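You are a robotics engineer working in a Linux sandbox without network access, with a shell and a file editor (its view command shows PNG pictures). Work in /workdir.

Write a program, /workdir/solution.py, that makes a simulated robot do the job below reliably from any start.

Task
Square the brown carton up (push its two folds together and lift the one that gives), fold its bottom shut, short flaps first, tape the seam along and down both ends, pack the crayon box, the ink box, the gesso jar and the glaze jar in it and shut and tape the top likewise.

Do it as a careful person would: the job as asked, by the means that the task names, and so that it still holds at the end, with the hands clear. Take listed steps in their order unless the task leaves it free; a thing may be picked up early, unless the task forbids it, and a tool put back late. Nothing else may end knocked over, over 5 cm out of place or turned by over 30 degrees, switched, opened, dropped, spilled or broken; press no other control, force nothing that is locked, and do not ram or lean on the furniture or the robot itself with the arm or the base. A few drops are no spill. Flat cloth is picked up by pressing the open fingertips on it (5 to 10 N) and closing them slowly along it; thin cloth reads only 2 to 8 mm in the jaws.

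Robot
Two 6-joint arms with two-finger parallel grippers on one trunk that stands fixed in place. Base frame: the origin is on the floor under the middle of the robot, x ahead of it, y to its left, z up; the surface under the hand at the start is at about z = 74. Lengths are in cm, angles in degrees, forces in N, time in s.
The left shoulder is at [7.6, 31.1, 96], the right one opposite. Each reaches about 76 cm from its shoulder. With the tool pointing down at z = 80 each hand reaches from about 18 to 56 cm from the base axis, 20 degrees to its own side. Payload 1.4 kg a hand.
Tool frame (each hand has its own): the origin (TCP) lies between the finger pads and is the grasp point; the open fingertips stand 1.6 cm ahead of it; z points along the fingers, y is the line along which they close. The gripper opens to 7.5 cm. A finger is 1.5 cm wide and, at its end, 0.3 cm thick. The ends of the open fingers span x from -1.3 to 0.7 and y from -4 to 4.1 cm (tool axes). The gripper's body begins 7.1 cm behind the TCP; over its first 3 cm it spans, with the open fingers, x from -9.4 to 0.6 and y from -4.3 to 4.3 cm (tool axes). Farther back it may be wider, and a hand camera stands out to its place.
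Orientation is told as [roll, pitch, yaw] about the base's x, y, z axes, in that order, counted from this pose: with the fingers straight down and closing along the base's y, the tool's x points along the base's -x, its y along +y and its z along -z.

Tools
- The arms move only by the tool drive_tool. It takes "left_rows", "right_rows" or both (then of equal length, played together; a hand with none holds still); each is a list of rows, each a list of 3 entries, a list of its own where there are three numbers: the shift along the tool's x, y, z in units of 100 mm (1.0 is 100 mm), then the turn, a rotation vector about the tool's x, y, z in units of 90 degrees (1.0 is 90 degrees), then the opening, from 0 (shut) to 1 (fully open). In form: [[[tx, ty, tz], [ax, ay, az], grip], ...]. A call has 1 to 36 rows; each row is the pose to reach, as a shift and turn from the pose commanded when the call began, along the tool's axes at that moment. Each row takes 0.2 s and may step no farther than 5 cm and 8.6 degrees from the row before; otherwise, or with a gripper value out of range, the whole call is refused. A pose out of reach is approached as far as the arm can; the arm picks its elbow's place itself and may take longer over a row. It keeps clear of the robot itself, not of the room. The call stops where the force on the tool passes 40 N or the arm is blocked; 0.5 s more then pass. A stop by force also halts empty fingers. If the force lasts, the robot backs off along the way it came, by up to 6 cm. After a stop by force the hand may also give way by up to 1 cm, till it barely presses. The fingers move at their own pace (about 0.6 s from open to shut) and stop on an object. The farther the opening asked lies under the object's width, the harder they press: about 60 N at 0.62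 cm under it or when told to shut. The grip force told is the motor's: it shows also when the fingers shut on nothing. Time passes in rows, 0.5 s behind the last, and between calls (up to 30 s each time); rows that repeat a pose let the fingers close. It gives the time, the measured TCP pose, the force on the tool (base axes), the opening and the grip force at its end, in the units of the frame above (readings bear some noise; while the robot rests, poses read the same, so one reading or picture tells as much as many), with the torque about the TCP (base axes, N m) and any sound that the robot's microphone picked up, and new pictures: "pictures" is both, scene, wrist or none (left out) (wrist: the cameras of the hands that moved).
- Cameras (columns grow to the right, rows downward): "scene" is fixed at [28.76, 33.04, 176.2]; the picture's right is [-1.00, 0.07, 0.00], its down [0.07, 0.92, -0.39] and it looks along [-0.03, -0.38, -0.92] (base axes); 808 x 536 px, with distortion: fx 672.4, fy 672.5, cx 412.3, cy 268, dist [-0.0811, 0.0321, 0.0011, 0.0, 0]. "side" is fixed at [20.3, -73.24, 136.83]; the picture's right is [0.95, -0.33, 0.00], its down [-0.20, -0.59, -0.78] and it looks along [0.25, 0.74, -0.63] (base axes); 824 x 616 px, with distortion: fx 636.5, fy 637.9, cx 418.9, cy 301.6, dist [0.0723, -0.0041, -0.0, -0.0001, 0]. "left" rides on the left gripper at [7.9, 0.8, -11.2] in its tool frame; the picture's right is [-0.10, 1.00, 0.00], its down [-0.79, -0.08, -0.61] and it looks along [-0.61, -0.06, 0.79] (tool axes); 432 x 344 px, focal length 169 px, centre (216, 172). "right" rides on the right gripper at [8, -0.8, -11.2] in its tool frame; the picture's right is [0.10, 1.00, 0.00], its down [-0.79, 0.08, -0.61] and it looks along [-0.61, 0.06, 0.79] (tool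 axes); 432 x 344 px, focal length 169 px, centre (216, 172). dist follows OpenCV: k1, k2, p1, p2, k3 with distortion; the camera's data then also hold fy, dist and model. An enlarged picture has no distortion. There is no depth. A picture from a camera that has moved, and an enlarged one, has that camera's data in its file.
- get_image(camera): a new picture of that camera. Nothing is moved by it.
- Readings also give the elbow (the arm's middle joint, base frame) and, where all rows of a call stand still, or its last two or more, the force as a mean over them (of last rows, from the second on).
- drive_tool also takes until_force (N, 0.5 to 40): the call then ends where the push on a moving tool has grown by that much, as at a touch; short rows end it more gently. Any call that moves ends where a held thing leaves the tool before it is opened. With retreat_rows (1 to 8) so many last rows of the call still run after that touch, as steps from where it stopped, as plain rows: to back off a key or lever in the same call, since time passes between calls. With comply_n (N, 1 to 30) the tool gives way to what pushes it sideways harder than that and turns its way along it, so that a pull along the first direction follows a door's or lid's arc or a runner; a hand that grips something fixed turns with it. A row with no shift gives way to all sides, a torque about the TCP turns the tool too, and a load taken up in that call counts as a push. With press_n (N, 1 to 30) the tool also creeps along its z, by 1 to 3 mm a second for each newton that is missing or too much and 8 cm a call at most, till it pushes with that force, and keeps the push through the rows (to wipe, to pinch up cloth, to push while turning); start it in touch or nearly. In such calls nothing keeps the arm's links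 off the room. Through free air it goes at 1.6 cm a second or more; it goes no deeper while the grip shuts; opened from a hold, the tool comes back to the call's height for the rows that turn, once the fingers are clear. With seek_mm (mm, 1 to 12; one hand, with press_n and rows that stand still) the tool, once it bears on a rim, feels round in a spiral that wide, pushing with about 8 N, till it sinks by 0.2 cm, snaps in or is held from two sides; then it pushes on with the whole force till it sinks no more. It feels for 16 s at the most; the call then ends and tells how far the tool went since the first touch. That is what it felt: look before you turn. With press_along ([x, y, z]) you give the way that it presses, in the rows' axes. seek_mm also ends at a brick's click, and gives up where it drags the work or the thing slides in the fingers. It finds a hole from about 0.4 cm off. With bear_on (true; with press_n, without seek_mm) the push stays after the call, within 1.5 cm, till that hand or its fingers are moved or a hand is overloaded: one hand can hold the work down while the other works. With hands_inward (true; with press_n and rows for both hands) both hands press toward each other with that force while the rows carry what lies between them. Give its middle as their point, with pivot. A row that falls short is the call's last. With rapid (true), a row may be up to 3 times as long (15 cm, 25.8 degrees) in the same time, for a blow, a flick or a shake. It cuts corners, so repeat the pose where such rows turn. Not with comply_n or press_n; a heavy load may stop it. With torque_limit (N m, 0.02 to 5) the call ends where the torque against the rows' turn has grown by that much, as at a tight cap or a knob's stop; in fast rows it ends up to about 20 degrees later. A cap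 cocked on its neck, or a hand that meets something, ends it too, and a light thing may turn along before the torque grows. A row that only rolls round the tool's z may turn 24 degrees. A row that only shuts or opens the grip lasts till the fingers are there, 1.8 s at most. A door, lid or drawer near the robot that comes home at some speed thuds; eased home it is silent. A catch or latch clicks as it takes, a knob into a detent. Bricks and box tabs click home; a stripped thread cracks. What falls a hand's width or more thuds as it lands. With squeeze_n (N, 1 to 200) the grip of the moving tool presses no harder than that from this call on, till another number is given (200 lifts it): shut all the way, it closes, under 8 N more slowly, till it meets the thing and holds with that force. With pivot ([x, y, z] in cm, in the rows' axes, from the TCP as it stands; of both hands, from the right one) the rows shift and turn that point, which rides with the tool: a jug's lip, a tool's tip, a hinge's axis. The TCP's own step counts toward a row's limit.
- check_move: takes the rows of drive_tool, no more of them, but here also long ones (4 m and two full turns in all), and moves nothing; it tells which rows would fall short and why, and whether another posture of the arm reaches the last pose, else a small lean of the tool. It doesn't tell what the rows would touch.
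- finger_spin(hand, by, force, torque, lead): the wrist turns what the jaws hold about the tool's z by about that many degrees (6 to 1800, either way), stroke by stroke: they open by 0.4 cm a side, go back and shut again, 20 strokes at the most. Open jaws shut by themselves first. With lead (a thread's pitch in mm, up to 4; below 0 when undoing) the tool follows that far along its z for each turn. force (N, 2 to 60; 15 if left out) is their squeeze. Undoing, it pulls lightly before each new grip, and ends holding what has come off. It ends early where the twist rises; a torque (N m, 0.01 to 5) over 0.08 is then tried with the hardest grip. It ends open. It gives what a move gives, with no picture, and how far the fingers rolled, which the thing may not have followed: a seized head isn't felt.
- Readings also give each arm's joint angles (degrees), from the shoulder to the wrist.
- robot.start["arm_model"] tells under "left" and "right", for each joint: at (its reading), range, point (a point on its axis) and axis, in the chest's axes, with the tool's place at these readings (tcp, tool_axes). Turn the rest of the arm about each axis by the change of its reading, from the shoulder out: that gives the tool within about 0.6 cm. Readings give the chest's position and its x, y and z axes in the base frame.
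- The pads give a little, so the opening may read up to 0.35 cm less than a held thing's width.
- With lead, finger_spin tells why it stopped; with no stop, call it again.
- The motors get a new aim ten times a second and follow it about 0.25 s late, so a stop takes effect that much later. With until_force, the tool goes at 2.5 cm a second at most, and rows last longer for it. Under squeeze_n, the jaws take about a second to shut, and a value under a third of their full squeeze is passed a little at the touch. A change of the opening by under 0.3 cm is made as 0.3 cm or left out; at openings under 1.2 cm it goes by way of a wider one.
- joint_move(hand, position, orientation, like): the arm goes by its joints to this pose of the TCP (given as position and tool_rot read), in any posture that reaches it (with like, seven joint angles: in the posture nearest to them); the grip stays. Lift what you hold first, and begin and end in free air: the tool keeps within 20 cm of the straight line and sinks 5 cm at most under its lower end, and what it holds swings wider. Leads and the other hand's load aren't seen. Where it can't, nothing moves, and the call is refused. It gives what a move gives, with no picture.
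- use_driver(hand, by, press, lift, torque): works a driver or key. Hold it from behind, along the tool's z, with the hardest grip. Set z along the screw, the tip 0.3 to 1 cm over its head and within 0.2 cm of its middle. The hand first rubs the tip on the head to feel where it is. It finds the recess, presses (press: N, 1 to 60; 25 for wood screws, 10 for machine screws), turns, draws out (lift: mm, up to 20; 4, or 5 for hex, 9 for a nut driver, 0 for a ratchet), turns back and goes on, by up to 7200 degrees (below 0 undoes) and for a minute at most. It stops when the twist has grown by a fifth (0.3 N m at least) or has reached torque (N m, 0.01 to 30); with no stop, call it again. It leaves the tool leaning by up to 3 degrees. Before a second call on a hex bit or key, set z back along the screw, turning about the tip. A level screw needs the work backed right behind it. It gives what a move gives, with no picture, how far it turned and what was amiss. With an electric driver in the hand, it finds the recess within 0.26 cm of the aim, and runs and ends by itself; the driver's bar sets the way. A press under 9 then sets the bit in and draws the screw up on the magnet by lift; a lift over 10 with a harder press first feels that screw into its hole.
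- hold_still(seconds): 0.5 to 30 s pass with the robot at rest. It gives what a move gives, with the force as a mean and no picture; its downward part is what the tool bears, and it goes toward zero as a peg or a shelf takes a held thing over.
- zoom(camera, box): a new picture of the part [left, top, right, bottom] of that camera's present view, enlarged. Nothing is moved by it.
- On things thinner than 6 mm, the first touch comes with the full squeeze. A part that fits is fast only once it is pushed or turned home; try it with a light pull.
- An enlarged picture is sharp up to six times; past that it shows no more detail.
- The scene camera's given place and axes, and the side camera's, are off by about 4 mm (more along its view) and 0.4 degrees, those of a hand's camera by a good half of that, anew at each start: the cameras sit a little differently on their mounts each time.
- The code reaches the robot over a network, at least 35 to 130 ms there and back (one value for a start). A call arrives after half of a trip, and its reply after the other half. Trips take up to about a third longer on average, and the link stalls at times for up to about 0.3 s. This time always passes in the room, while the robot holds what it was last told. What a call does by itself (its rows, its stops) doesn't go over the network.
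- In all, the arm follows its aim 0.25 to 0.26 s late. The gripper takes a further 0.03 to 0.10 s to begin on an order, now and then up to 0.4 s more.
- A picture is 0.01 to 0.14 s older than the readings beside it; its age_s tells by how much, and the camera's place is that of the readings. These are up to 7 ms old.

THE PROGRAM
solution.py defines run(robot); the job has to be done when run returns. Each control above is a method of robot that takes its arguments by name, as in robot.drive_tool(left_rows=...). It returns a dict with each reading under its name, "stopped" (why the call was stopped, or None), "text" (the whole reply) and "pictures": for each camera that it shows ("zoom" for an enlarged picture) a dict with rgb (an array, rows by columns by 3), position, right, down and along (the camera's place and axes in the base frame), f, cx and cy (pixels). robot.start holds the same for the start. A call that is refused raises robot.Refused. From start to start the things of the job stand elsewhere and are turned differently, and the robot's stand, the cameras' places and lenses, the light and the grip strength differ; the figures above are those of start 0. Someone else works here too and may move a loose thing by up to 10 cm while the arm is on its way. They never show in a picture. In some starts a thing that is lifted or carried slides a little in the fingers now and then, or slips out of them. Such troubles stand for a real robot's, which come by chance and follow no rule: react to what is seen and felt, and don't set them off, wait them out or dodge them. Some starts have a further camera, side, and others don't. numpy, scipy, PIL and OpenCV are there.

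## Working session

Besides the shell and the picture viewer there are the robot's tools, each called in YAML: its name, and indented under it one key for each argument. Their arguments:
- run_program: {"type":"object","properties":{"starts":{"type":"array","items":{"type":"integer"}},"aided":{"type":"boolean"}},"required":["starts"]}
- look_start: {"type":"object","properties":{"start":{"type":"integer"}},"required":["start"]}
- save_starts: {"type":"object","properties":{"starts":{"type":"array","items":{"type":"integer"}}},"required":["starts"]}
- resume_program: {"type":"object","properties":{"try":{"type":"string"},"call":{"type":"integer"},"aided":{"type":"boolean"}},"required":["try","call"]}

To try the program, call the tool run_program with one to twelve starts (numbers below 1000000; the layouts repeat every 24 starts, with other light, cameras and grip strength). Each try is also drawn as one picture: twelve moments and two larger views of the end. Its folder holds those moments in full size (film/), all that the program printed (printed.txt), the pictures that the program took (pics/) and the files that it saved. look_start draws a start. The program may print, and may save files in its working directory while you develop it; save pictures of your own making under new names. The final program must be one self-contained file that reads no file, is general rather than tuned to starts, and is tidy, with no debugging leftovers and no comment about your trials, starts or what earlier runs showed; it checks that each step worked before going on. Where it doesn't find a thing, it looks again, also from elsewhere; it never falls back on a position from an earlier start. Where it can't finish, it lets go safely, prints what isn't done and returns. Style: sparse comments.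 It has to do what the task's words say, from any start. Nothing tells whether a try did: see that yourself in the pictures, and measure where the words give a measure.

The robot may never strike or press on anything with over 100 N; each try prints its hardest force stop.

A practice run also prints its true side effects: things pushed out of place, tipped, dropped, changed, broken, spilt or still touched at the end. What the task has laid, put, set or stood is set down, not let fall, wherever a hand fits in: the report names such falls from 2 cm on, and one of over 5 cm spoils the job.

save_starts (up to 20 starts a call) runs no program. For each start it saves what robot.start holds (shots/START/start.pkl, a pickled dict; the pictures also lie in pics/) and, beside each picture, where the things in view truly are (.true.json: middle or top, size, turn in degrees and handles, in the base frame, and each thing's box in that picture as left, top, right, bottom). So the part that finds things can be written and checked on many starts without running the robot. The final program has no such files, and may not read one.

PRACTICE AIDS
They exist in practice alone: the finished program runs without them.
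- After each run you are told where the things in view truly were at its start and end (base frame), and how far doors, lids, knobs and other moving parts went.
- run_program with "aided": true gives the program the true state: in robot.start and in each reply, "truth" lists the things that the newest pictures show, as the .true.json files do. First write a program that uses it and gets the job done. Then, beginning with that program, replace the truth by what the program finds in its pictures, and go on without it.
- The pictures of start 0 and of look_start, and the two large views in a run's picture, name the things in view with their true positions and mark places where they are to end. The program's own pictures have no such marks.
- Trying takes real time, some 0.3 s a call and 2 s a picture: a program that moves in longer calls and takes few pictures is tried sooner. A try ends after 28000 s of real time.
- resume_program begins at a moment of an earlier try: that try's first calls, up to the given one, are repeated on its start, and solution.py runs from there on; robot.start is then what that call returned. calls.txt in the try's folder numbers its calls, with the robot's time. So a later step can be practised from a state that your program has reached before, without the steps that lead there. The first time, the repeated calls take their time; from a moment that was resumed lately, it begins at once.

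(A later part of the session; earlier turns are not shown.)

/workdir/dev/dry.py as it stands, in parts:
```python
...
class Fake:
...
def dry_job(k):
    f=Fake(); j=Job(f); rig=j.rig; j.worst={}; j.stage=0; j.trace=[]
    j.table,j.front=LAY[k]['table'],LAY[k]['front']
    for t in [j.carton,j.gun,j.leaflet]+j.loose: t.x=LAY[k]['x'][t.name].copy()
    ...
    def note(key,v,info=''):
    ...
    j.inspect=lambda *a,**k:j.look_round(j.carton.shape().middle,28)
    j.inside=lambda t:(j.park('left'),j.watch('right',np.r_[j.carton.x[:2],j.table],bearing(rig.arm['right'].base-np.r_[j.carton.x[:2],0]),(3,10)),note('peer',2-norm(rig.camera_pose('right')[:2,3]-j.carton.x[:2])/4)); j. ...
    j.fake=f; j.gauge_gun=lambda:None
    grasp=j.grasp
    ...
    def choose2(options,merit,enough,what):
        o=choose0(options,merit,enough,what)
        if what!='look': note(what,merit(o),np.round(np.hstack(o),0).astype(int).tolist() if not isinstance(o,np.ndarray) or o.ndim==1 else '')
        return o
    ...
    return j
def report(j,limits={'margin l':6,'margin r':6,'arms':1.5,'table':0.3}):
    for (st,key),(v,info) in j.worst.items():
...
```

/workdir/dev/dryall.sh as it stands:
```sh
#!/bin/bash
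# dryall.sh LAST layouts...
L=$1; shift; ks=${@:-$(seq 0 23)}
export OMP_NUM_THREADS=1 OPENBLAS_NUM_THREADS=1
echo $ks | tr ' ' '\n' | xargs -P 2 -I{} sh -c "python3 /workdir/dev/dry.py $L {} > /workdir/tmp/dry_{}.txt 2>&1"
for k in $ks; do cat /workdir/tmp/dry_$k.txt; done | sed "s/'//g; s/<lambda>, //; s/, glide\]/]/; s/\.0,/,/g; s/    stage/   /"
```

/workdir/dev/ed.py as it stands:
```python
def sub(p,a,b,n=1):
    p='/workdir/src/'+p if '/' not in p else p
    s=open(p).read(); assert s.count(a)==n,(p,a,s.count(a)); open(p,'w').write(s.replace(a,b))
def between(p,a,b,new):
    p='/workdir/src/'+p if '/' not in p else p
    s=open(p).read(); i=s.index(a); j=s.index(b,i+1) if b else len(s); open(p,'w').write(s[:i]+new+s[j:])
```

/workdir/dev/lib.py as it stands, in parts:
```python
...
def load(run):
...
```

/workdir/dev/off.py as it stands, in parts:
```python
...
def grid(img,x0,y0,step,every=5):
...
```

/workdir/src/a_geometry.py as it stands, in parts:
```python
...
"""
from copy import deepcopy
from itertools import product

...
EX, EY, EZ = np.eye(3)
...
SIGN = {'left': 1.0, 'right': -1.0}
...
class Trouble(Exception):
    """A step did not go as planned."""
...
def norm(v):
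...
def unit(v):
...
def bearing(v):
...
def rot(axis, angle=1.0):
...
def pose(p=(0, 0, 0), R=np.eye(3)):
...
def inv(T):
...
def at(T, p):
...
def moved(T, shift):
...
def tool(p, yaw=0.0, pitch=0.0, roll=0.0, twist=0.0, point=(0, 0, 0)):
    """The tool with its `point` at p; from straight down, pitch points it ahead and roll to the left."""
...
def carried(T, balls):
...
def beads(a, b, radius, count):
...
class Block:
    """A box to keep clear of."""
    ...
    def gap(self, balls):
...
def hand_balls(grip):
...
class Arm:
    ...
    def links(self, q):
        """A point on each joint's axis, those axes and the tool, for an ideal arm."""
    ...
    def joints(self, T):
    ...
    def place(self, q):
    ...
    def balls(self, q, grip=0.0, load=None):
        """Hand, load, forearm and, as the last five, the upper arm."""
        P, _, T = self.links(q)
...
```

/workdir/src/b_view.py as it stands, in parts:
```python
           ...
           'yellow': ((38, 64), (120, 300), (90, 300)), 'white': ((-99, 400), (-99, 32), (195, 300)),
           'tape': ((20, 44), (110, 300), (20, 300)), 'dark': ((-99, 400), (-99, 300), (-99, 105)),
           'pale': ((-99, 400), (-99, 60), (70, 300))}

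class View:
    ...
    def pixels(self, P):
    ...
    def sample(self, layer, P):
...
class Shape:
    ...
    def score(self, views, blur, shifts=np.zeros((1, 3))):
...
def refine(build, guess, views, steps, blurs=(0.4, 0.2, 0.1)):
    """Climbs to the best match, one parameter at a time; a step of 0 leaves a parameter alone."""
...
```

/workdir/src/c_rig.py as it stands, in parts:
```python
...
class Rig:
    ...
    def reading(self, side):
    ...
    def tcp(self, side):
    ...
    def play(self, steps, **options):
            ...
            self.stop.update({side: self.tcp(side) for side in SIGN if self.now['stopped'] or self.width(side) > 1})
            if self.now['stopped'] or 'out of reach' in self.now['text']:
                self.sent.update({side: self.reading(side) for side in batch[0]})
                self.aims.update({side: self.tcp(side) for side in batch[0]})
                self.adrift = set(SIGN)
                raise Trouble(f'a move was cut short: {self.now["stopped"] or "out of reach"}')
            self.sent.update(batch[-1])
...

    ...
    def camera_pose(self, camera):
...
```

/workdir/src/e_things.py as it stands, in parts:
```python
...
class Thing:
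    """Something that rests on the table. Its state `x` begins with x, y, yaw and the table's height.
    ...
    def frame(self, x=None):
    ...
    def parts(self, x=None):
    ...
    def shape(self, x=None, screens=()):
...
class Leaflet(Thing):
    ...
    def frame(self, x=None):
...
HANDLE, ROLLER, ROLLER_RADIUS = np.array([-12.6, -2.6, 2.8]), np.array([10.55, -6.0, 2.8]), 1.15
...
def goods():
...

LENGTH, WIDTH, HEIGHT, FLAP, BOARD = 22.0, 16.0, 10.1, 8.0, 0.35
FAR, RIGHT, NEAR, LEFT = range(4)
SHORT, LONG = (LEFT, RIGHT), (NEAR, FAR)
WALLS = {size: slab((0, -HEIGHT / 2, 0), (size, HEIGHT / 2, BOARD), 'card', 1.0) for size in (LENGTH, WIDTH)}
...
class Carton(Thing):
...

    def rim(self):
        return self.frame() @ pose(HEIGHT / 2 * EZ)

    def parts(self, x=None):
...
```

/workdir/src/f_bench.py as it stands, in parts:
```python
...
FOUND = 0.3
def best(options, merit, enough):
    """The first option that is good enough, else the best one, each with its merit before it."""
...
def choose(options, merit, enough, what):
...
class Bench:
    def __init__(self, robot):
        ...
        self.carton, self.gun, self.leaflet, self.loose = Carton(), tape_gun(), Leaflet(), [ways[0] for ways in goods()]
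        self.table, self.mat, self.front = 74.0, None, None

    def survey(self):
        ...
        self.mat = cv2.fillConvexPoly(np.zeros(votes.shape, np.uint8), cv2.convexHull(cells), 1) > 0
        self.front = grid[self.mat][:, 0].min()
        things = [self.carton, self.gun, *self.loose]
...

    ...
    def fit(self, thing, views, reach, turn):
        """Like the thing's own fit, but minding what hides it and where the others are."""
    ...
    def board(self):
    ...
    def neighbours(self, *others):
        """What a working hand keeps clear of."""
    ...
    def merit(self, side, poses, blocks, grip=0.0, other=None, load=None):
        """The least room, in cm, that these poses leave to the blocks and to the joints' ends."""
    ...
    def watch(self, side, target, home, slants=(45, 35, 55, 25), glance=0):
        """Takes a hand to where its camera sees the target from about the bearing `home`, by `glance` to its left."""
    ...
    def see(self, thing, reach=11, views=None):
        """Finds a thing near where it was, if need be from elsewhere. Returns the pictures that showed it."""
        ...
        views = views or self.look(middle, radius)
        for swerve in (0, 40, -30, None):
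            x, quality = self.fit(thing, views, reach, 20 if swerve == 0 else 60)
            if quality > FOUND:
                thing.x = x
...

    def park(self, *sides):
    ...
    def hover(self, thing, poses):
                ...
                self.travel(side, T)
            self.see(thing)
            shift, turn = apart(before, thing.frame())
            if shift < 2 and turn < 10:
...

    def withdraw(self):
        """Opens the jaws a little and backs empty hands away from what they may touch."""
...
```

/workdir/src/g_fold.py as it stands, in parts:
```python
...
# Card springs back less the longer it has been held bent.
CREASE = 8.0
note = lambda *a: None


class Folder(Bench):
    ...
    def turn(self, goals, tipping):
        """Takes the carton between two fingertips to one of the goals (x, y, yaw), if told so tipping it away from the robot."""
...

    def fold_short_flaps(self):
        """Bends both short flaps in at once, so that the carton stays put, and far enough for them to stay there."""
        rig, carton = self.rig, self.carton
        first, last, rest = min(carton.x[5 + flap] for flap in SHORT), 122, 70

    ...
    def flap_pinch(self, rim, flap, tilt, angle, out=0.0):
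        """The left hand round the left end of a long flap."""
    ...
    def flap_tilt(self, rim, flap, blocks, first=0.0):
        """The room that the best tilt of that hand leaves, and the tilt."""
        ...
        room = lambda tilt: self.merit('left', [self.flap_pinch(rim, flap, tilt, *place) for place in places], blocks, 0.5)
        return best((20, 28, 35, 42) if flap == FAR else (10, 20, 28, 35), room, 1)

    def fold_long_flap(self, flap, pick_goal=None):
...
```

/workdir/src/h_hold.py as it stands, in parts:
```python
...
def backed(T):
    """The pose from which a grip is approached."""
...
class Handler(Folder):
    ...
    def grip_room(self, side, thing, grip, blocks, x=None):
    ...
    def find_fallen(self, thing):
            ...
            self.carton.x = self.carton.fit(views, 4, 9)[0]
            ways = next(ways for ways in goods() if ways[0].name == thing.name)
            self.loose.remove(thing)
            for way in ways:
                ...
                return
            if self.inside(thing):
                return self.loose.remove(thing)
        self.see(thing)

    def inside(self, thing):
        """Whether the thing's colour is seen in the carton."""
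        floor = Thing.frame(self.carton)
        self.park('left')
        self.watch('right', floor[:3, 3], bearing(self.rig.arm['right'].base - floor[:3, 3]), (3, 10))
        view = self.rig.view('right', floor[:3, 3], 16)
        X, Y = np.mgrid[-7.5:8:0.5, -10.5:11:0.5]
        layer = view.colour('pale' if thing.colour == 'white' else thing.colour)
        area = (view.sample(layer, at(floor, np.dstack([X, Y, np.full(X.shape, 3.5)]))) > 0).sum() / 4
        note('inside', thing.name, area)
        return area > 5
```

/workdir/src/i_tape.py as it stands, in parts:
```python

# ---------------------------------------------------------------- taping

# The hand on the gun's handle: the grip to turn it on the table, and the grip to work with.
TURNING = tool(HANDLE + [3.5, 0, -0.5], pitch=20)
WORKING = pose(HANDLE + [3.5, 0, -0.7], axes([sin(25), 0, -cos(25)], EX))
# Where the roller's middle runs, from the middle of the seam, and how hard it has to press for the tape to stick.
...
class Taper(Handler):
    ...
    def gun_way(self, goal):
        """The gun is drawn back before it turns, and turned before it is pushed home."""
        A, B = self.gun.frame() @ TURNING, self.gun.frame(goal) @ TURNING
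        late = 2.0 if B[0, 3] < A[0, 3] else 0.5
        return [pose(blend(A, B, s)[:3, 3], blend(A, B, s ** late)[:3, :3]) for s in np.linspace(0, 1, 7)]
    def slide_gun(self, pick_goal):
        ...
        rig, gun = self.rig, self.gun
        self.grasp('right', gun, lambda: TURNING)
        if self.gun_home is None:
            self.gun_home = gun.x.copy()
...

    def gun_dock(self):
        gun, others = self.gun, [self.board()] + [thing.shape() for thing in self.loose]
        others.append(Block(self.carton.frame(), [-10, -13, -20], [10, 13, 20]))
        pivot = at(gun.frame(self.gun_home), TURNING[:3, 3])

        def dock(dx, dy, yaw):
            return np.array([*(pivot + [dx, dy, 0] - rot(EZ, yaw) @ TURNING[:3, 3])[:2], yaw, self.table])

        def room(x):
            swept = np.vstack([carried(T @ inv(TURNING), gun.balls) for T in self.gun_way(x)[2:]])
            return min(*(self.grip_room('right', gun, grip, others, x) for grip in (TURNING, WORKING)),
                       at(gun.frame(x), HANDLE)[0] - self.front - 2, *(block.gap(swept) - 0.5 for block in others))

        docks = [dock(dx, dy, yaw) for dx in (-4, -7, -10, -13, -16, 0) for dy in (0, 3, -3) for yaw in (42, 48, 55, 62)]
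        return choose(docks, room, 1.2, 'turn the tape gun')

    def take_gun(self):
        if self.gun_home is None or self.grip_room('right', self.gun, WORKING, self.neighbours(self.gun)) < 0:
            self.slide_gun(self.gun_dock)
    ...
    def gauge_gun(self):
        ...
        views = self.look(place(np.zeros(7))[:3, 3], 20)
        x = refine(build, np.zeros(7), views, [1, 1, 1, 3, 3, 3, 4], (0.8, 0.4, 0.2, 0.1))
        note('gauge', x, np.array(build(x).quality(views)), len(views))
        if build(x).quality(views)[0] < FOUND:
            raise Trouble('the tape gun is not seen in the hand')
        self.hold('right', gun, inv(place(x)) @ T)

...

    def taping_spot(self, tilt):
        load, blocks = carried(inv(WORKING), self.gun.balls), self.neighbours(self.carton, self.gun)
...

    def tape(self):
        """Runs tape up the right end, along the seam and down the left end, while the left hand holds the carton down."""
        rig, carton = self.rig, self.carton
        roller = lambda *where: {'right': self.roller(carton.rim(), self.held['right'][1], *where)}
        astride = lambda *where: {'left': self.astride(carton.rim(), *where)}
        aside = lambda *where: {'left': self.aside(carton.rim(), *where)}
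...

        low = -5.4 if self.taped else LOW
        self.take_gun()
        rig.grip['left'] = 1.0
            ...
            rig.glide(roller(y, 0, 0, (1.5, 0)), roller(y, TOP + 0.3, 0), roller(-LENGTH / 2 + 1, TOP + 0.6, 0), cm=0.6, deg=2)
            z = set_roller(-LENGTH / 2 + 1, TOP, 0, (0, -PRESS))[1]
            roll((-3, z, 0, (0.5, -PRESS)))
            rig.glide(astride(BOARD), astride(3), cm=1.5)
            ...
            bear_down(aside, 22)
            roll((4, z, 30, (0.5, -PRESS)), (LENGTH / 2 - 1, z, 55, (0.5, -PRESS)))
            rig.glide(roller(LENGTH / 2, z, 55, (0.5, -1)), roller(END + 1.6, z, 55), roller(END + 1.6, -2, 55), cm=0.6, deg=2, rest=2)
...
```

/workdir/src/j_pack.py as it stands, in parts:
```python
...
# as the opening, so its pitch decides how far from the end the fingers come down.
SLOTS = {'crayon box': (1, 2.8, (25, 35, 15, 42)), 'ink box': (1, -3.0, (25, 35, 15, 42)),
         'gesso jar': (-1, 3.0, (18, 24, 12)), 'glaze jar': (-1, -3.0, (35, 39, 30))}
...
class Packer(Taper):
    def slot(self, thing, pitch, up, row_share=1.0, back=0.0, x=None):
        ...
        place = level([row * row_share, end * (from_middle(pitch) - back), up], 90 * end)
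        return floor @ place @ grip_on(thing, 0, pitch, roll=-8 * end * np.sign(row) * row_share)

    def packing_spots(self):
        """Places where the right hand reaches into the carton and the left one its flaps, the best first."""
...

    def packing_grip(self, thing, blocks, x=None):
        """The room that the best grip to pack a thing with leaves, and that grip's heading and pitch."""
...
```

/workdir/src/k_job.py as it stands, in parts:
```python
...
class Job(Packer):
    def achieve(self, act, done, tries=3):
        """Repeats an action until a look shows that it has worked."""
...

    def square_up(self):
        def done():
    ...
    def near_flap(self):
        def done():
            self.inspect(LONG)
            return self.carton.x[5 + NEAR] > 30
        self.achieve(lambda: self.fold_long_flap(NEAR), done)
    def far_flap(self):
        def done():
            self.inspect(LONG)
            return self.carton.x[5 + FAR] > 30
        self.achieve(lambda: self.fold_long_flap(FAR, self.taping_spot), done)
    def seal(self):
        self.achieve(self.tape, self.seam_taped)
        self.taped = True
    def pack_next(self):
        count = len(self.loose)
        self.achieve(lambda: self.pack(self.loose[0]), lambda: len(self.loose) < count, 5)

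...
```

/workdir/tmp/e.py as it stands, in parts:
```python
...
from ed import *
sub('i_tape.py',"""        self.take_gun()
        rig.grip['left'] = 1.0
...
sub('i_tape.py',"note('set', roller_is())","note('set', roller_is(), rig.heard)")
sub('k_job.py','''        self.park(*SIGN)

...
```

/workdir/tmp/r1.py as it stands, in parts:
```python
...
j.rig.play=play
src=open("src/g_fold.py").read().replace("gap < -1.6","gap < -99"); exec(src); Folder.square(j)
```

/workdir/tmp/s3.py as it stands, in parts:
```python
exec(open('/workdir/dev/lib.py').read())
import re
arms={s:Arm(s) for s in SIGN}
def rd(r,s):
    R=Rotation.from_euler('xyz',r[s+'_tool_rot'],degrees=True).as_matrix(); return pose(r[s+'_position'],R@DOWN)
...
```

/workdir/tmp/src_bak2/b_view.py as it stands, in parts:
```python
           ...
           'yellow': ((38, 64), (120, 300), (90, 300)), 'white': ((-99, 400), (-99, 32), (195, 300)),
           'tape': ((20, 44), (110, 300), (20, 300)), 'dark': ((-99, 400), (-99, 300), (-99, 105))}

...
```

```bash
cd /workdir; cp -r src tmp/src_bak3; cat > tmp/p1.py <<'EOF'
exec(open('/workdir/dev/ed.py').read())
sub('a_geometry.py','from copy import deepcopy\n','import re\nfrom copy import deepcopy\n')
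between('a_geometry.py','        """Hand, load, forearm','\n\n# ------','''        """Hand, load, wrist motor, forearm and, as the last five, the upper arm."""
        P, A, T = self.links(q)
        hand = hand_balls(grip) if load is None else np.vstack([hand_balls(grip), load])
        motor = beads(P[4] - 5 * self.sign * A[4], P[4] - 7.5 * self.sign * A[4], 3.3, 2)
        return carried(self.stand, np.vstack([carried(T, hand), motor, beads(P[4], P[3], 4.2, 3), beads(P[3], P[2], 4.2, 6)[1:],
                                              beads(P[2], P[1], 4.8, 6)[1:]]))
''') if False else None
s=open('/workdir/src/a_geometry.py').read(); i=s.index('        """Hand, load, forearm')
open('/workdir/src/a_geometry.py','w').write(s[:i]+'''        """Hand, load, wrist motor, forearm and, as the last five, the upper arm."""
        P, A, T = self.links(q)
        hand = hand_balls(grip) if load is None else np.vstack([hand_balls(grip), load])
        motor = beads(P[4] - 5 * self.sign * A[4], P[4] - 7.5 * self.sign * A[4], 3.3, 2)
        return carried(self.stand, np.vstack([carried(T, hand), motor, beads(P[4], P[3], 4.2, 3), beads(P[3], P[2], 4.2, 6)[1:],
                                              beads(P[2], P[1], 4.8, 6)[1:]]))
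''')
sub('c_rig.py','''            if self.now['stopped'] or 'out of reach' in self.now['text']:
                self.sent.update({side: self.reading(side) for side in batch[0]})
                self.aims.update({side: self.tcp(side) for side in batch[0]})
                self.adrift = set(SIGN)
                raise''','''            short = np.zeros(2)
            if self.now['stopped'] or 'out of reach' in self.now['text']:
                short = np.array(re.findall(r'short by ([\\d.]+) cm and ([\\d.]+) deg', self.now['text']) or [(9, 9)], float)
                self.adrift = set(SIGN)
            if self.now['stopped'] or (short > [1, 3]).any():
                self.sent.update({side: self.reading(side) for side in batch[0]})
                self.aims.update({side: self.tcp(side) for side in batch[0]})
                raise''')
sub('e_things.py','''    def rim(self):
        return self.frame() @ pose(HEIGHT / 2 * EZ)
''','''    def rim(self, spot=()):
        return self.frame(np.r_[spot, self.x[len(spot):]]) @ pose(HEIGHT / 2 * EZ)
''')
sub('f_bench.py','self.table, self.mat, self.front = 74.0, None, None','self.table, self.mat, self.front, self.right = 74.0, None, None, None')
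sub('f_bench.py','self.front = grid[self.mat][:, 0].min()','self.front, self.right = grid[self.mat].min(0)')
sub('f_bench.py','''        for swerve in (0, 40, -30, None):
            x, quality = self.fit(thing, views, reach, 20 if swerve == 0 else 60)
            if quality > FOUND:''','''        for looks, swerve in enumerate((0, 40, -30, None)):
            x, quality = self.fit(thing, views, reach, 60 if looks else 20)
            if quality > FOUND - 0.025 * looks * (thing is self.carton):''')
sub('f_bench.py','''    def withdraw(self):''','''    def ranked(self, room, wish, yaws):
        """Those places, led by the ones that have enough room(spot) for a step."""
        return sorted(self.spots(WIDTH + 1, wish, yaws), key=lambda spot: max(1 - room(spot), 0))

    def withdraw(self):''')
sub('g_fold.py','''CREASE = 8.0
''','''CREASE = 8.0
# Where the carton is best placed for each kind of work, and at what yaws.
FOLDING, TAPING, PACKING = ((44, -18), (0, 8)), ((41, -16), (45, 50, 40, 35)), ((39, -21), (10, 15, 20))
''')
sub('g_fold.py','''    def fold_short_flaps(self):
        """Bends both short flaps in at once, so that the carton stays put, and far enough for them to stay there."""
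        rig, carton = self.rig, self.carton
''','''    def make_room(self, room, place, least):
        """Moves the carton if it has too little room(spot) where it stands."""
        here = room(self.carton.x[:3])
        spots = self.ranked(room, *place) if here < least else []
        if spots and room(spots[0]) > here + 0.5:
            note('make room', here, spots[0], room(spots[0]))
            self.turn(spots, False)

    def fold_short_flaps(self):
        """Bends both short flaps in at once, so that the carton stays put, and far enough for them to stay there."""
        rig, carton = self.rig, self.carton
        self.make_room(self.folding_room(self.neighbours(carton)), FOLDING, 0.2)
''')
sub('g_fold.py','''        return best((20, 28, 35, 42) if flap == FAR else (10, 20, 28, 35), room, 1)
''','''        return best((20, 24, 28) if flap == FAR else (10, 20, 28, 35), room, 1)

    def folding_room(self, blocks):
        return lambda spot: min(self.flap_tilt(self.carton.rim(spot), flap, blocks)[0] for flap in LONG)
''')
sub('g_fold.py','''        rig, carton = self.rig, self.carton
        first, tilt = carton.x[5 + flap]''','''        rig, carton = self.rig, self.carton
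        self.make_room(self.folding_room(self.neighbours(carton)), FOLDING, -0.2)
        first, tilt = carton.x[5 + flap]''')
# the gun
sub('i_tape.py','''# The hand on the gun's handle: the grip to turn it on the table, and the grip to work with.
TURNING = tool(HANDLE + [3.5, 0, -0.5], pitch=20)
''','''# The hand on the gun's handle: grips to turn it on the table, and the grip to work with.
TURNING = [tool(HANDLE + [along, 0, -0.5], pitch=pitch) for along, pitch in ((3.5, 20), (3.5, 28), (2, 35), (0, 40))]
''')
sub('i_tape.py','''        A, B = self.gun.frame() @ TURNING, self.gun.frame(goal) @ TURNING
''','''        A, B = (self.gun.frame(x) @ self.held['right'][1] for x in (None, goal))
''')
sub('i_tape.py','''        self.grasp('right', gun, lambda: TURNING)
''','''        room = lambda grip: min(self.grip_room('right', gun, grip, [self.board()], x) for x in (gun.x, self.gun_home))
        self.grasp('right', gun, lambda: choose(TURNING, room, 1, 'take the tape gun'))
''')
between('i_tape.py','    def gun_dock(self):','    def take_gun','''    def gun_dock(self):
        gun, turning = self.held['right']
        beyond_mat = Block(np.eye(4), [0, -150, 0], [150, self.right - 4.5, self.table + 3])
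        others = [self.board(), beyond_mat, Block(self.carton.frame(), [-9, -12, -20], [9, 12, 20])] + [thing.shape() for thing in self.loose]
        pivot = at(gun.frame(self.gun_home), turning[:3, 3])

        def dock(dx, dy, yaw):
            return np.array([*(pivot + [dx, dy, 0] - rot(EZ, yaw) @ turning[:3, 3])[:2], yaw, self.table])

        def room(x):
            swept = np.vstack([carried(T @ inv(turning), gun.balls) for T in self.gun_way(x)[2:]])
            return min(*(self.grip_room('right', gun, grip, others, x) for grip in (turning, WORKING)),
                       at(gun.frame(x), HANDLE)[0] - self.front - 2, *(block.gap(swept) - 0.5 for block in others))

        docks = [dock(dx, dy, yaw) for dx in (-4, -7, -10, -13, -16, 0) for dy in (0, 2, 4, 6, -3) for yaw in (42, 48, 55, 62)]
        return choose(docks, room, 1.2, 'turn the tape gun')

''')
sub('i_tape.py','''        x = refine(build, np.zeros(7), views, [1, 1, 1, 3, 3, 3, 4], (0.8, 0.4, 0.2, 0.1))
        note('gauge', x, np.array(build(x).quality(views)), len(views))
        if build(x).quality(views)[0] < FOUND:
            raise Trouble('the tape gun is not seen in the hand')
''','''        slips = [[along, 0, down, 0, 0, 0, turn] for along in (0, 1, -1) for down in (0, -0.8, -1.6, -2.4) for turn in (0, -5, 5)]
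        x = max(slips, key=lambda x: build(np.array(x, float)).score(views, 0.5)[0])
        x = refine(build, x, views, [1, 1, 1, 3, 3, 3, 4])
        note('gauge', x, np.array(build(x).quality(views)), len(views))
        if build(x).quality(views)[0] < FOUND or norm(at(inv(place(x)), T[:3, 3]) - grip[:3, 3]) > 1.4:
            raise Trouble('the tape gun does not sit well in the hand')
''')
between('i_tape.py','    def taping_spot(self, tilt):','    def tape(self):','''    def taping_room(self, spot):
        rim, left, blocks = self.carton.rim(spot), self.rig.arm['left'], self.neighbours(self.carton, self.gun)
        lefts = [self.aside(rim, 0), self.aside(rim, 3), self.aside(rim, 0, 22), self.astride(rim, 11), self.astride(rim, 0, 18)]
        stations = [(-END - 5, LOW, 0), (-END, LOW, 0, (PRESS, 0)), (END + 1.6, TOP, 55), (END + 1.6, -2, 55), (END + 10, LOW, 5)]
        rights = [self.roller(rim, WORKING, *station) for station in stations]
        holder = left.balls(left.joints(lefts[0]))
        return min(self.merit('left', lefts, blocks), self.merit('right', rights, [], 0.3, holder + [0, 0, 0, 3]),
                   self.merit('right', rights, blocks, 0.3, holder, carried(inv(WORKING), self.gun.balls)))

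    def taping_spot(self, tilt):
        """Where the carton can be taped, and drawn to by its far flap."""
        blocks = self.neighbours(self.carton)
        pinches = lambda spot: [self.flap_pinch(self.carton.rim(spot), FAR, tilt, 42, out) for out in (0, 6)]
        room = lambda spot: min(self.taping_room(spot), self.merit('left', pinches(spot), blocks))
        return choose(self.spots(WIDTH + 1, *TAPING), room, 1, 'tape the carton')

''')
sub('i_tape.py','''        low = -5.4 if self.taped else LOW
''','''        low = -5.2 if self.taped else LOW
        self.make_room(self.taping_room, TAPING, -1)
''')
sub('i_tape.py','''TOP, 0, (0, -PRESS))[1]
            roll((-3, z, 0, (0.5, -PRESS)))''','''TOP, 0, (0, -1.5 * PRESS))[1]
            roll((-LENGTH / 2 + 1, z, 0, (0, -1.5 * PRESS)), (-3, z, 0, (0.5, -1.5 * PRESS)))''')
sub('i_tape.py','roll((4, z, 30, (0.5, -PRESS)), ','roll((4, z, 30, (0.5, -1.3 * PRESS)), ')
# packing
sub('j_pack.py',"(1, 2.8, (25, 35, 15, 42)), 'ink box': (1, -3.0,","(1, 3.0, (25, 35, 15, 42)), 'ink box': (1, -2.8,")
sub('j_pack.py','''        return floor @ place @ grip_on(thing, 0, pitch, roll=-8 * end * np.sign(row) * row_share)
''','''        # The hand leans off the wall; less in the near row, or the wrist's motor would land on the far flap.
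        return floor @ place @ grip_on(thing, 0, pitch, roll=(-11 if row > 0 else 3) * end * row_share)
''')
between('j_pack.py','    def packing_spots(self):','    def packing_grip','''    def packing_room(self, spot):
        x = np.r_[spot, self.table]
        slots = [self.slot(thing, SLOTS[thing.name][2][0], *where, x=x) for thing in self.loose for where in ((0, 1), (ENTRY, 0))]
        return self.merit('right', slots, [self.board()])

    def packing_spots(self):
        """Places where the right hand reaches into the carton and, if it can be, the left one its flaps."""
        def room(spot):
            rim = Thing.frame(self.carton, np.r_[spot, self.table]) @ pose((HEIGHT + BOARD) * EZ)
            return min(self.packing_room(spot), max(0.5, min(self.flap_tilt(rim, flap, [])[0] for flap in LONG)))
        return self.ranked(room, *PACKING)

''')
sub('j_pack.py','''        self.see(thing)
        for _ in range(2):''','''        self.make_room(self.packing_room, PACKING, -0.5)
        self.see(thing)
        for _ in range(2):''')
sub('j_pack.py','''        self.inside(thing)
        self.loose.remove(thing)''','''        if self.inside(thing):
            self.loose.remove(thing)
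        else:
            thing.x[:2] = carton.x[:2]
            self.find_fallen(thing)''')
sub('h_hold.py','''            ways = next(ways for ways in goods() if ways[0].name == thing.name)
''','''            ways = ways_of(thing)
''')
sub('e_things.py','''

LENGTH, WIDTH, HEIGHT''','''

def ways_of(thing):
    return next(ways for ways in goods() if ways[0].name == thing.name)


LENGTH, WIDTH, HEIGHT''')
between('h_hold.py','    def inside(self, thing):',None,'''    def inside(self, thing):
        """Whether the thing is seen in the carton: at rest on its floor, or else by its colour."""
        floor = Thing.frame(self.carton)
        self.park('left')
        self.watch('right', floor[:3, 3], bearing(self.rig.arm['right'].base - floor[:3, 3]), (3, 10))
        view, walls = self.rig.view('right', floor[:3, 3], 16), self.carton.parts()
        for way in ways_of(thing):
            way.x = self.carton.x[:4] + [0, 0, 90, 0.5]
            edge, colour, _ = way.shape(way.fit([view], 9, 90, walls)[0], walls).quality([view])
            note('inside', thing.name, edge, colour)
            if edge > 1.5 * FOUND and colour > -0.5:
                return True
        X, Y = np.mgrid[-7.5:8:0.5, -10.5:11:0.5]
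        return (view.sample(view.colour(thing.colour), at(floor, np.dstack([X, Y, np.full(X.shape, 3.5)]))) > 0).sum() / 4 > 12
''')
sub('b_view.py',''', 'dark': ((-99, 400), (-99, 300), (-99, 105)),
           'pale': ((-99, 400), (-99, 60), (70, 300))}''',''', 'dark': ((-99, 400), (-99, 300), (-99, 105))}''')
between('k_job.py','    def achieve(','    def square_up','''    def insist(self, act):
        """Repeats an action that does no harm when done again, until it runs through."""
        for _ in range(2):
            try:
                return act()
            except Trouble as trouble:
                print(f'Once more: {trouble}.')
                self.withdraw()
        return act()

    def achieve(self, act, done, tries=4):
        """Repeats an action until a look shows that it has worked."""
        for _ in range(tries):
            try:
                act()
            except Trouble as trouble:
                print(f'Trying again: {trouble}.')
                self.insist(self.recover)
            if self.insist(done):
                return
        raise Trouble('it did not work in several tries')

''')
sub('k_job.py','self.achieve(self.tape, self.seam_taped)','self.achieve(self.tape, self.seam_taped, 8)')
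sub('k_job.py','lambda: len(self.loose) < count, 5)','lambda: len(self.loose) < count, 8)')
sub('k_job.py','5 + NEAR] > 30','5 + NEAR] > 33'); sub('k_job.py','5 + FAR] > 30','5 + FAR] > 33')
sub('/workdir/dev/dry.py',"j.table,j.front=LAY[k]['table'],LAY[k]['front']","j.table,j.front,j.right=LAY[k]['table'],LAY[k]['front'],LAY[k].get('right',LAY[k]['x']['tape gun'][1]-4)")
sub('/workdir/dev/dry.py',"j.inside=lambda t:(j.park","j.inside=lambda t:(1,j.park")
sub('/workdir/dev/dry.py',"""print(rig.lens['right'].at(rig.camera_pose('right')).pixels(at(j.carton.rim(),-END*EY)),unit(rig.camera_pose('right')[:3,3]-at(j.carton.rim(),-11*EY))@-j.carton.rim()[:3,1]),""","")
sub('/workdir/dev/dry.py',"""if not isinstance(o,np.ndarray) or o.ndim==1 else '')""","""if not isinstance(o,np.ndarray) or o.ndim==1 else '')""")
sub('/workdir/dev/dry.py',"""    j.fake=f;""","""    turn=j.turn; j.turn=lambda g,t:(j.grasps.append('lturn%d'%j.stage) if not t and j.stage!=7 else 0,turn(g,t))
    j.fake=f;""")
EOF
python3 tmp/p1.py; python3 - <<'EOF'
import pickle,glob,zlib,re,numpy as np
LAY=pickle.load(open('/workdir/tmp/layouts.pkl','rb')); X,Y=np.mgrid[15:95,-80:50]
for f in sorted(glob.glob('/workdir/runs/0[4-9]*/log.pkl')):
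    try: k=int(re.search(r'start(\d+)',f).group(1))%24; j=pickle.loads(zlib.decompress(pickle.load(open(f,'rb'))['marks'][1][1]))[3]; LAY[k]['right']=Y[j['mat']].min()
    except Exception as e: pass
pickle.dump(LAY,open('/workdir/tmp/layouts.pkl','wb')); print([k for k in LAY if 'right' not in LAY[k]])
EOF
time dev/dryall.sh 18 2>&1 | cut -c1-150
```

```text
[6, 7, 9, 10, 11]
0 calls 309 time 788 cpu 13 [[40,-12,0],[37,-22,35],[40,-22,10],[37,-20,35]] l:ink
    6 leaflet -0.6 [tape, set_down]
    6 turn the tape gun -1.0 [42, -40, 42, 74]
    7 margin r 5.5 [[-21, 45, 65, 82, 43, -71.0], [hover, travel, travel]]
    9 take the carton 0.2 [40, -22, 10]
    9 margin r 3.2 [[-21, 6, 172, -41, 25, -35.0], [turn]]
    17 leaflet -0.6 [tape, set_down]
    18 leaflet -0.4 [slide_gun]
1 calls 322 time 807 cpu 10 [[41,-12,0],[41,-16,45],[43,-19,20],[41,-14,45]] l:cra l:ink
    1 gess -0.1 [square]
    1 tape 0.1 [square]
    11 margin r 5.9 [[17, 26, 73, 82, 65, -94.0], [hover, travel, travel]]
2 calls 335 time 827 cpu 11 [[46,-12,0],[46,-16,50],[44,-19,20],[46,-13,50]] l:cra l:cra l:ink
    1 tape 0.1 [square]
    6 end 0.0 
    10 margin r 5.8 [[14, 29, 72, 82, 55, -97.0], [hover, travel, travel]]
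    10 move the crayon box 0.0 [52, 0, -170, 74]
    11 margin r 3.6 [[13, 30, 72, 84, 48, -99.0], [pack]]
3 calls 322 time 803 cpu 10 [[41,-12,0],[41,-16,45],[44,-18,20],[41,-14,45]] l:cra l:ink
    6 turn the tape gun -0.4 [50, -35, 42, 74]
    11 margin r 5.0 [[18, 30, 68, 83, 65, -92.0], [pack]]
    12 margin r 5.5 [[16, 29, 67, 83, 108, 86.0], [pack]]
    16 margin l 4.9 [[54, 50, 129, -83, 102, -78.0], [fold_long_flap]]
4 calls 348 time 870 cpu 10 [[46,-12,0],[46,-16,45],[43,-19,20],[46,-12,50]] l:cra l:ink l:ges l:gla
    6 turn the tape gun -0.4 [53, -35, 42, 74]
    6 end 0.1 
    12 margin r 5.1 [[34, 31, 61, 83, 88, 92.0], [hover, travel, travel]]
5 calls 329 time 817 cpu 11 [[41,-13,0],[40,-16,45],[37,-16,15],[41,-14,45]] l:cra l:gla lturn14
    1 tape -0.1 [square]
    2 margin r 5.4 [[-12, 41, 70, 83, 52, -27.0], [turn]]
    6 turn the tape gun 0.2 [40, -37, 42, 74]
    11 margin r 5.8 [[35, 70, 30, 49, 59, -41.0], [pack, lift]]
    13 margin r 3.6 [[27, 18, 86, 84, 124, 104.0], [pack]]
6 calls 329 time 823 cpu 11 [[41,-12,0],[41,-16,45],[40,-14,20],[40,-13,45]] l:cra l:ink lturn14
    1 gess -0.6 [square]
    6 leaflet -0.4 [take_gun, slide_gun]
    6 turn the tape gun -0.7 [50, -33, 48, 74]
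    13 margin r 4.6 [[27, 24, 77, 83, 125, 98.0], [pack]]
    18 leaflet -0.7 [slide_gun]
7 calls 322 time 805 cpu 9 [[41,-14,0],[40,-16,45],[43,-19,15],[41,-16,45]] l:cra l:ink
    1 gess -0.6 [square]
    2 margin r 5.6 [[-11, 40, 69, 82, 59, -25.0], [turn]]
    12 margin r 5.8 [[15, 26, 72, 82, 108, 90.0], [pack]]
    13 margin r 5.7 [[19, 27, 74, 82, 125, 94.0], [hover, travel, travel]]
    16 margin l 5.8 [[54, 50, 128, -82, 96, -79.0], [fold_long_flap]]
  TROUBLE 6 a pose is out of reach of the right arm
8 calls 82 time 218 cpu 2 [[46,-19,0],[46,-22,50]]
    1 cray -0.2 [square]
    1 gess -0.5 [square]
    1 tape 0.1 [square]
    2 margin r 5.1 [[-16, 47, 56, 83, 57, -31.0], [turn]]
    6 carton -1.3 [tape, leave_carton]
    6 margin r 0.8 [[-16, 47, 25, 67, 34, -44.0], [tape, leave_carton]]
9 calls 329 time 813 cpu 10 [[42,-12,0],[42,-16,45],[42,-14,20],[42,-13,45]] l:cra l:ink lturn14
    1 gess -0.6 [square]
    1 tape -0.1 [square]
    6 leaflet 0.2 [take_gun, slide_gun]
    6 turn the tape gun -0.5 [52, -33, 42, 74]
    12 margin r 4.6 [[22, 27, 70, 83, 108, 92.0], [hover, travel, travel]]
    13 margin r 3.7 [[25, 29, 71, 84, 125, 96.0], [hover, travel, travel]]
    18 leaflet -0.1 [slide_gun]
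10 calls 342 time 848 cpu 11 [[42,-12,0],[42,-16,45],[42,-14,20],[42,-13,45]] l:cra l:ink l:ges lturn14
    1 tape -0.4 [square]
    6 turn the tape gun -0.5 [51, -33, 42, 74]
    12 margin r 4.9 [[22, 27, 70, 83, 108, 92.0], [hover, travel, travel]]
    13 margin r 3.6 [[26, 29, 71, 84, 129, 98.0], [hover, travel, travel]]
11 calls 322 time 804 cpu 8 [[42,-14,0],[42,-16,45],[44,-19,15],[42,-14,45]] l:cra l:ink
    1 gess 0.2 [square]
    12 margin r 5.9 [[14, 28, 70, 82, 108, 89.0], [hover, travel, travel]]
    13 margin r 5.9 [[18, 29, 71, 82, 125, 94.0], [hover, travel, travel]]
12 calls 309 time 780 cpu 8 [[43,-16,0],[41,-16,45],[41,-20,10],[41,-16,45]] l:ink
    13 margin r 4.4 [[17, 22, 80, 84, 125, 99.0], [hover, travel, travel]]
    17 carton -1.6 [tape, set_down, travel, travel]
13 calls 329 time 825 cpu 9 [[41,-12,0],[41,-16,45],[38,-13,20],[42,-16,50]] l:cra l:ink lturn14
    1 cray 0.3 [square]
    6 turn the tape gun -0.3 [39, -35, 42, 74]
    13 margin r 3.1 [[30, 23, 80, 85, 124, 102.0], [hover, travel, travel]]
14 calls 322 time 806 cpu 9 [[45,-12,0],[45,-16,45],[45,-18,20],[45,-12,50]] l:cra l:ink
    6 turn the tape gun -0.4 [51, -35, 42, 74]
    10 margin r 5.7 [[18, 32, 67, 82, 65, -92.0], [hover, travel, travel]]
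    11 margin r 4.1 [[18, 32, 65, 84, 65, -92.0], [hover, travel, travel]]
    12 margin r 5.5 [[17, 32, 65, 82, 114, 87.0], [pack]]
    16 margin l 5.5 [[53, 51, 128, -82, 100, -78.0], [fold_long_flap]]
  TROUBLE 6 there is no room or reach to turn the tape gun
15 calls 60 time 158 cpu 2 [[41,-12,0],[41,-16,45]]
    1 gess -0.3 [square]
16 calls 342 time 848 cpu 10 [[41,-12,0],[41,-16,45],[41,-14,20],[41,-13,45]] l:cra l:ink l:ges lturn14
    1 cray 0.2 [square]
    6 turn the tape gun -0.1 [50, -34, 42, 74]
    13 margin r 5.0 [[26, 26, 75, 83, 125, 97.0], [hover, travel, travel]]
    18 leaflet 0.2 [slide_gun]
17 calls 309 time 779 cpu 8 [[41,-13,0],[41,-16,45],[43,-19,15],[42,-14,50]] l:gla
    1 cray -0.2 [square]
    1 ink  -1.0 [square]
    1 tape 0.0 [square]
    2 margin r 5.8 [[-12, 41, 71, 82, 52, -27.0], [turn]]
    6 turn the tape gun 0.1 [43, -38, 42, 74]
    12 margin r 6.0 [[16, 26, 73, 82, 114, 91.0], [hover, travel, travel]]
    13 margin r 5.9 [[19, 27, 74, 82, 125, 94.0], [pack]]
    16 margin l 5.7 [[54, 50, 128, -82, 96, -79.0], [fold_long_flap]]
  TROUBLE 6 there is no room or reach to turn the tape gun
18 calls 60 time 160 cpu 2 [[47,-12,0],[47,-16,50]]
    1 gess -0.4 [square]
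    1 tape 0.1 [square]
19 calls 296 time 751 cpu 7 [[41,-19,0],[41,-20,50],[41,-22,10],[41,-16,45]]
    1 tape -0.6 [square]
    6 end 0.1 
20 calls 329 time 815 cpu 10 [[41,-12,0],[41,-16,45],[38,-16,20],[40,-13,45]] l:cra l:ink lturn14
    6 leaflet 0.0 [tape, set_down]
    6 turn the tape gun -0.4 [47, -35, 42, 74]
    9 margin r 5.3 [[-11, 53, 64, 83, 54, -51.0], [turn]]
    17 leaflet 0.0 [tape, set_down]
    18 leaflet 0.3 [slide_gun]
21 calls 322 time 807 cpu 9 [[46,-18,0],[46,-20,45],[44,-20,15],[46,-16,45]] l:cra l:ink
    1 take the folds 0.1 [-4, 22, 35]
    1 gess -0.0 [square]
    6 end 0.0 
22 calls 342 time 851 cpu 13 [[41,-12,0],[41,-16,45],[41,-16,20],[41,-13,45]] l:cra l:ink l:gla lturn14
    1 gess -0.1 [square]
    1 tape -0.4 [square]
    6 turn the tape gun -0.4 [48, -35, 42, 74]
23 calls 309 time 780 cpu 9 [[42,-13,0],[42,-16,45],[42,-20,15],[42,-16,50]] l:ink
    1 gess -0.3 [square]
real	1m53.344s
user	3m41.762s
sys	0m1.232s
```

```bash
cd /workdir; sed -i 's/self.right - 4.5, self.table + 3/self.right - 6, self.table + 3/' src/i_tape.py; cat > tmp/dk.py <<'EOF'
import sys; a=sys.argv[1:]; sys.argv=['x']
exec(open('/workdir/dev/dry.py').read().split("if __name__")[0])
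for k in map(int,a):
    j=dry_job(k)
    for j.stage in range(1,6): STEPS[j.stage][1](j)
    gun=j.gun; j.gun_home=gun.x.copy()
    room = lambda grip: j.grip_room('right', gun, grip, [j.board()], gun.x)
    turning=best(TURNING,room,1)[1]; j.held['right']=gun,turning; arm=j.rig.arm['right']
    blocks={'leaf':j.board(),'edge':Block(np.eye(4), [0, -150, 0], [150, j.right - 6, j.table + 3]),'cart':Block(j.carton.frame(), [-9, -12, -20], [9, 12, 20])}
    pivot = at(gun.frame(), turning[:3, 3]); res=[]
    for dx,dy,yaw in product((0,-4,-7,-10,-13,-16,-19),(-3,0,2,4,6),(30,36,42,48,55,62)):
        x=np.array([*(pivot + [dx, dy, 0] - rot(EZ, yaw) @ turning[:3, 3])[:2], yaw, j.table]); d={}
        swept = np.vstack([carried(T @ inv(turning), gun.balls) for T in j.gun_way(x)[2:]])
        for n,b in blocks.items(): d['s'+n]=b.gap(swept)-0.5
        for g,grip in (('T',turning),('W',WORKING)):
            d[g+'J']=j.grip_room('right',gun,grip,[],x)
            for n,b in blocks.items():
                T=gun.frame(x)@grip; d[g+n]=min(b.gap(arm.balls(arm.joints(U),0.7)) for U in (T,backed(T),moved(T,8*EZ)))
        d['front']=at(gun.frame(x), HANDLE)[0] - j.front - 2
        res.append((min(d.values()),(dx,dy,yaw),' '.join('%s%.1f'%(n,v) for n,v in sorted(d.items(),key=lambda e:e[1])[:4])))
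    res.sort(reverse=True); print(k,'gun',gun.x[:3].round(),'edge',j.right,'front',j.front,'carton',j.carton.x[:3].round(),'turning',[i for i,t in enumerate(TURNING) if t is turning])
    for r in res[:2]: print('    %.1f'%r[0],*r[1:])
EOF
python3 tmp/dk.py 0 3 4 6 8 9 13 15 18 20 21 22
```

```text
0 gun [ 50. -46.  -4.] edge -53 front 23.0 carton [ 37. -22.  35.] turning [0]
    0.5 (-4, 0, 30) sleaf0.5 scart1.0 Wedge1.2 WJ3.9
    -0.1 (0, 0, 30) sleaf-0.1 Wedge1.2 WJ2.1 scart3.3
3 gun [ 54. -40.  -0.] edge -48 front 33.0 carton [ 41. -16.  45.] turning [0]
    0.1 (0, 0, 42) sleaf0.1 Wedge0.5 scart1.1 WJ2.9
    0.1 (0, 0, 48) Wedge0.1 sleaf0.2 scart0.3 sedge2.7
4 gun [ 68. -41.  -3.] edge -48 front 38.0 carton [ 46. -16.  45.] turning [0]
    0.2 (-10, 0, 42) scart0.2 Wedge0.3 sleaf1.6 WJ2.0
    -0.3 (-7, 0, 42) sleaf-0.3 Wedge0.3 WJ1.3 scart2.3
6 gun [ 55. -42.  -4.] edge -45.75000000000001 front 32.0 carton [ 41. -16.  45.] turning [0]
    -0.4 (0, 0, 36) Wedge-0.4 sleaf-0.3 sedge0.6 WJ0.8
    -0.4 (-4, 0, 42) Wedge-0.4 scart-0.1 sedge-0.0 sleaf2.9
8 gun [ 59. -55.   0.] edge -62 front 38.0 carton [ 46. -22.  50.] turning [0]
    2.7 (-4, 2, 30) Wedge2.7 sleaf2.9 front3.0 WJ3.0
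    2.2 (-4, 4, 30) sleaf2.2 WJ2.3 front3.0 scart4.5
9 gun [ 56. -41.   2.] edge -44.55 front 34.0 carton [ 42. -16.  45.] turning [0]
    -0.4 (0, 2, 48) Wedge-0.4 sleaf-0.2 scart-0.1 sedge0.4
    -0.4 (0, 0, 36) Wedge-0.4 sedge-0.3 WJ0.4 sleaf0.6
13 gun [ 50. -45.   0.] edge -51 front 29.0 carton [ 41. -16.  45.] turning [0]
    1.5 (-4, 2, 30) scart1.5 Wedge1.8 WJ2.6 sleaf2.7
    0.7 (-4, 2, 36) scart0.7 Wedge1.2 sleaf2.5 front3.2
15 gun [ 50. -40.  -0.] edge -46 front 28.0 carton [ 41. -16.  45.] turning [0]
    -0.3 (-7, 0, 30) scart-0.3 Wedge-0.0 front0.5 WJ2.3
    -0.4 (0, 0, 30) WJ-0.4 scart-0.1 Wedge-0.0 sleaf1.0
18 gun [ 59. -42.  -2.] edge -46 front 39.0 carton [ 47. -16.  50.] turning [0]
    -0.4 (0, 0, 42) Wedge-0.4 sedge0.1 scart0.5 sleaf1.4
    -0.4 (0, 0, 36) Wedge-0.4 WJ-0.2 sedge0.8 scart1.2
20 gun [ 51. -44.  -4.] edge -48 front 28.0 carton [ 41. -16.  45.] turning [0]
    -0.0 (0, 2, 36) sleaf-0.0 Wedge0.3 scart0.4 WJ2.0
    -0.1 (-7, 2, 36) scart-0.1 Wedge0.3 front1.9 sedge3.2
21 gun [ 68. -52.  -2.] edge -57 front 38.0 carton [ 46. -20.  45.] turning [1]
    1.8 (-13, 4, 36) scart1.8 sleaf2.0 Wedge2.6 front2.7
    1.4 (-13, 2, 30) Wedge1.4 WJ1.9 front2.5 sleaf3.9
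22 gun [ 56. -42.   1.] edge -48 front 33.0 carton [ 41. -16.  45.] turning [0]
    0.6 (-4, 2, 36) Wedge0.6 scart1.2 WJ1.3 sleaf1.3
    0.1 (-4, 2, 42) Wedge0.1 scart0.3 sleaf1.8 sedge2.9
```

```bash
cd /workdir; cat > tmp/p2.py <<'EOF'
exec(open('/workdir/dev/ed.py').read())
sub('i_tape.py','self.right - 6, self.table + 3','self.right - 6, self.table + 2')
sub('i_tape.py','for dx in (-4, -7, -10, -13, -16, 0) for dy in (0, 2, 4, 6, -3) for yaw in (42, 48, 55, 62)]','for dx in (-4, -7, -2, -10, 0, -13, -16) for dy in (0, 2, -1.5, 4) for yaw in (36, 30, 42, 24, 50)]')
sub('i_tape.py','stations = [(-END - 5, LOW, 0), (-END, LOW, 0, (PRESS, 0)), ','stations = [(-END - 5, LOW, 0), (-END, LOW, 0, (PRESS, 0)), (-END - 2.5, 4, 0),\n                    ')
sub('/workdir/dev/dry.py',"limits={'margin l':6,'margin r':6,","limits={'end':0.2,'margin l':4,'margin r':4,")
EOF
python3 tmp/p2.py; time dev/dryall.sh 18 2>&1 | cut -c1-130 | sed 's/ calls [0-9]* time [0-9]* cpu [0-9]*//' | tr '\n' '|' | sed 's/|  */ ; /g' | tr '|' '\n'
```

```text
0 [[40,-12,0],[37,-22,35],[40,-22,10],[37,-20,35]] l:ink ; 9 take the carton 0.2 [40, -22, 10] ; 9 margin r 3.2 [[-21, 6, 172, -41, 25, -35.0], [turn]]
1 [[41,-12,0],[41,-16,45],[42,-20,10],[41,-16,45]] l:cra l:ink ; 1 gess -0.1 [square] ; 1 tape 0.1 [square] ; 17 carton -1.5 [tape, leave_carton]
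2 [[46,-12,0],[45,-16,45],[45,-20,15],[46,-16,45]] l:cra l:ink ; 1 tape 0.1 [square] ; 6 end 0.1 
3 [[41,-12,0],[41,-16,45],[43,-19,15],[41,-14,45]] l:cra l:ink
4 [[46,-12,0],[45,-16,45],[43,-19,20],[46,-12,50]] l:cra l:ink l:ges l:gla ; 6 end 0.1 
5 [[41,-13,0],[40,-16,45],[41,-20,10],[40,-16,45]] l:gla ; 1 tape -0.1 [square] ; 17 carton -1.6 [tape, set_down, travel, travel]
6 [[41,-12,0],[41,-16,45],[44,-18,20],[40,-16,40]] l:cra l:ink ; 1 gess -0.6 [square]
7 [[41,-14,0],[40,-16,45],[42,-20,10],[40,-16,40]] l:cra l:ink ; 1 gess -0.6 [square]
8 [[46,-19,0],[44,-19,45],[45,-24,10],[46,-16,45]] l:cra l:ink ; 1 cray -0.2 [square] ; 1 gess -0.5 [square] ; 1 tape 0.1 [square] ; 6 end 0.1 
9 [[42,-12,0],[42,-16,45],[44,-18,20],[42,-13,50]] l:cra l:ink ; 1 gess -0.6 [square] ; 1 tape -0.1 [square] ; 6 turn the tape gun 0.3 [46, -37, 30, 74]
10 [[42,-12,0],[42,-16,45],[44,-18,20],[42,-14,45]] l:cra l:ink l:ges ; 1 tape -0.4 [square] ; 6 turn the tape gun 0.2 [50, -36, 36, 74]
11 [[42,-14,0],[42,-16,45],[42,-20,10],[42,-16,45]] l:cra l:ink ; 1 gess 0.2 [square] ; 17 carton -1.5 [tape, leave_carton]
12 [[43,-16,0],[41,-16,45],[40,-22,10],[41,-16,45]] l:ink ; 17 carton -1.5 [tape, leave_carton]
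13 [[41,-12,0],[41,-16,45],[43,-19,20],[41,-14,45]] l:ink ; 1 cray 0.3 [square]
14 [[45,-12,0],[45,-16,45],[44,-19,20],[45,-14,45]] l:cra l:ink
15 [[41,-12,0],[41,-16,45],[45,-18,20],[40,-14,45]] l:ink ; 1 gess -0.3 [square] ; 11 margin r 3.6 [[16, 33, 66, 84, 55, -95.0], [hover, travel, travel]]
16 [[41,-12,0],[41,-16,45],[43,-19,15],[41,-14,45]] l:cra l:ink l:ges ; 1 cray 0.2 [square]
17 [[41,-13,0],[41,-16,45],[42,-20,15],[41,-16,45]] l:gla ; 1 cray -0.2 [square] ; 1 ink  -1.0 [square] ; 1 tape 0.0 [square] ; 17 carton -1.5 [tape, leave_carton]
18 [[47,-12,0],[45,-16,45],[44,-18,20],[47,-12,50]] l:cra l:ink ; 1 gess -0.4 [square] ; 1 tape 0.1 [square] ; 6 end 0.1 
19 [[41,-19,0],[41,-20,50],[41,-22,10],[41,-16,45]] ; 1 tape -0.6 [square] ; 6 end 0.1 
20 [[41,-12,0],[41,-16,45],[44,-19,15],[41,-16,45]] l:cra l:ink ; 17 carton -1.6 [tape, set_down, travel, travel]
21 [[46,-18,0],[45,-18,45],[45,-24,10],[46,-16,45]] l:cra l:ink ; 1 take the folds 0.1 [-4, 22, 35] ; 1 gess -0.0 [square] ; 6 end 0.1 
22 [[41,-12,0],[41,-16,45],[44,-18,20],[41,-14,45]] l:cra l:ink l:gla ; 1 gess -0.1 [square] ; 1 tape -0.4 [square]
23 [[42,-13,0],[42,-16,45],[42,-20,10],[42,-16,45]] l:ink ; 1 gess -0.3 [square] ; 17 carton -1.5 [tape, leave_carton]
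real	2m4.598s
user	4m4.539s
sys	0m1.308s
```

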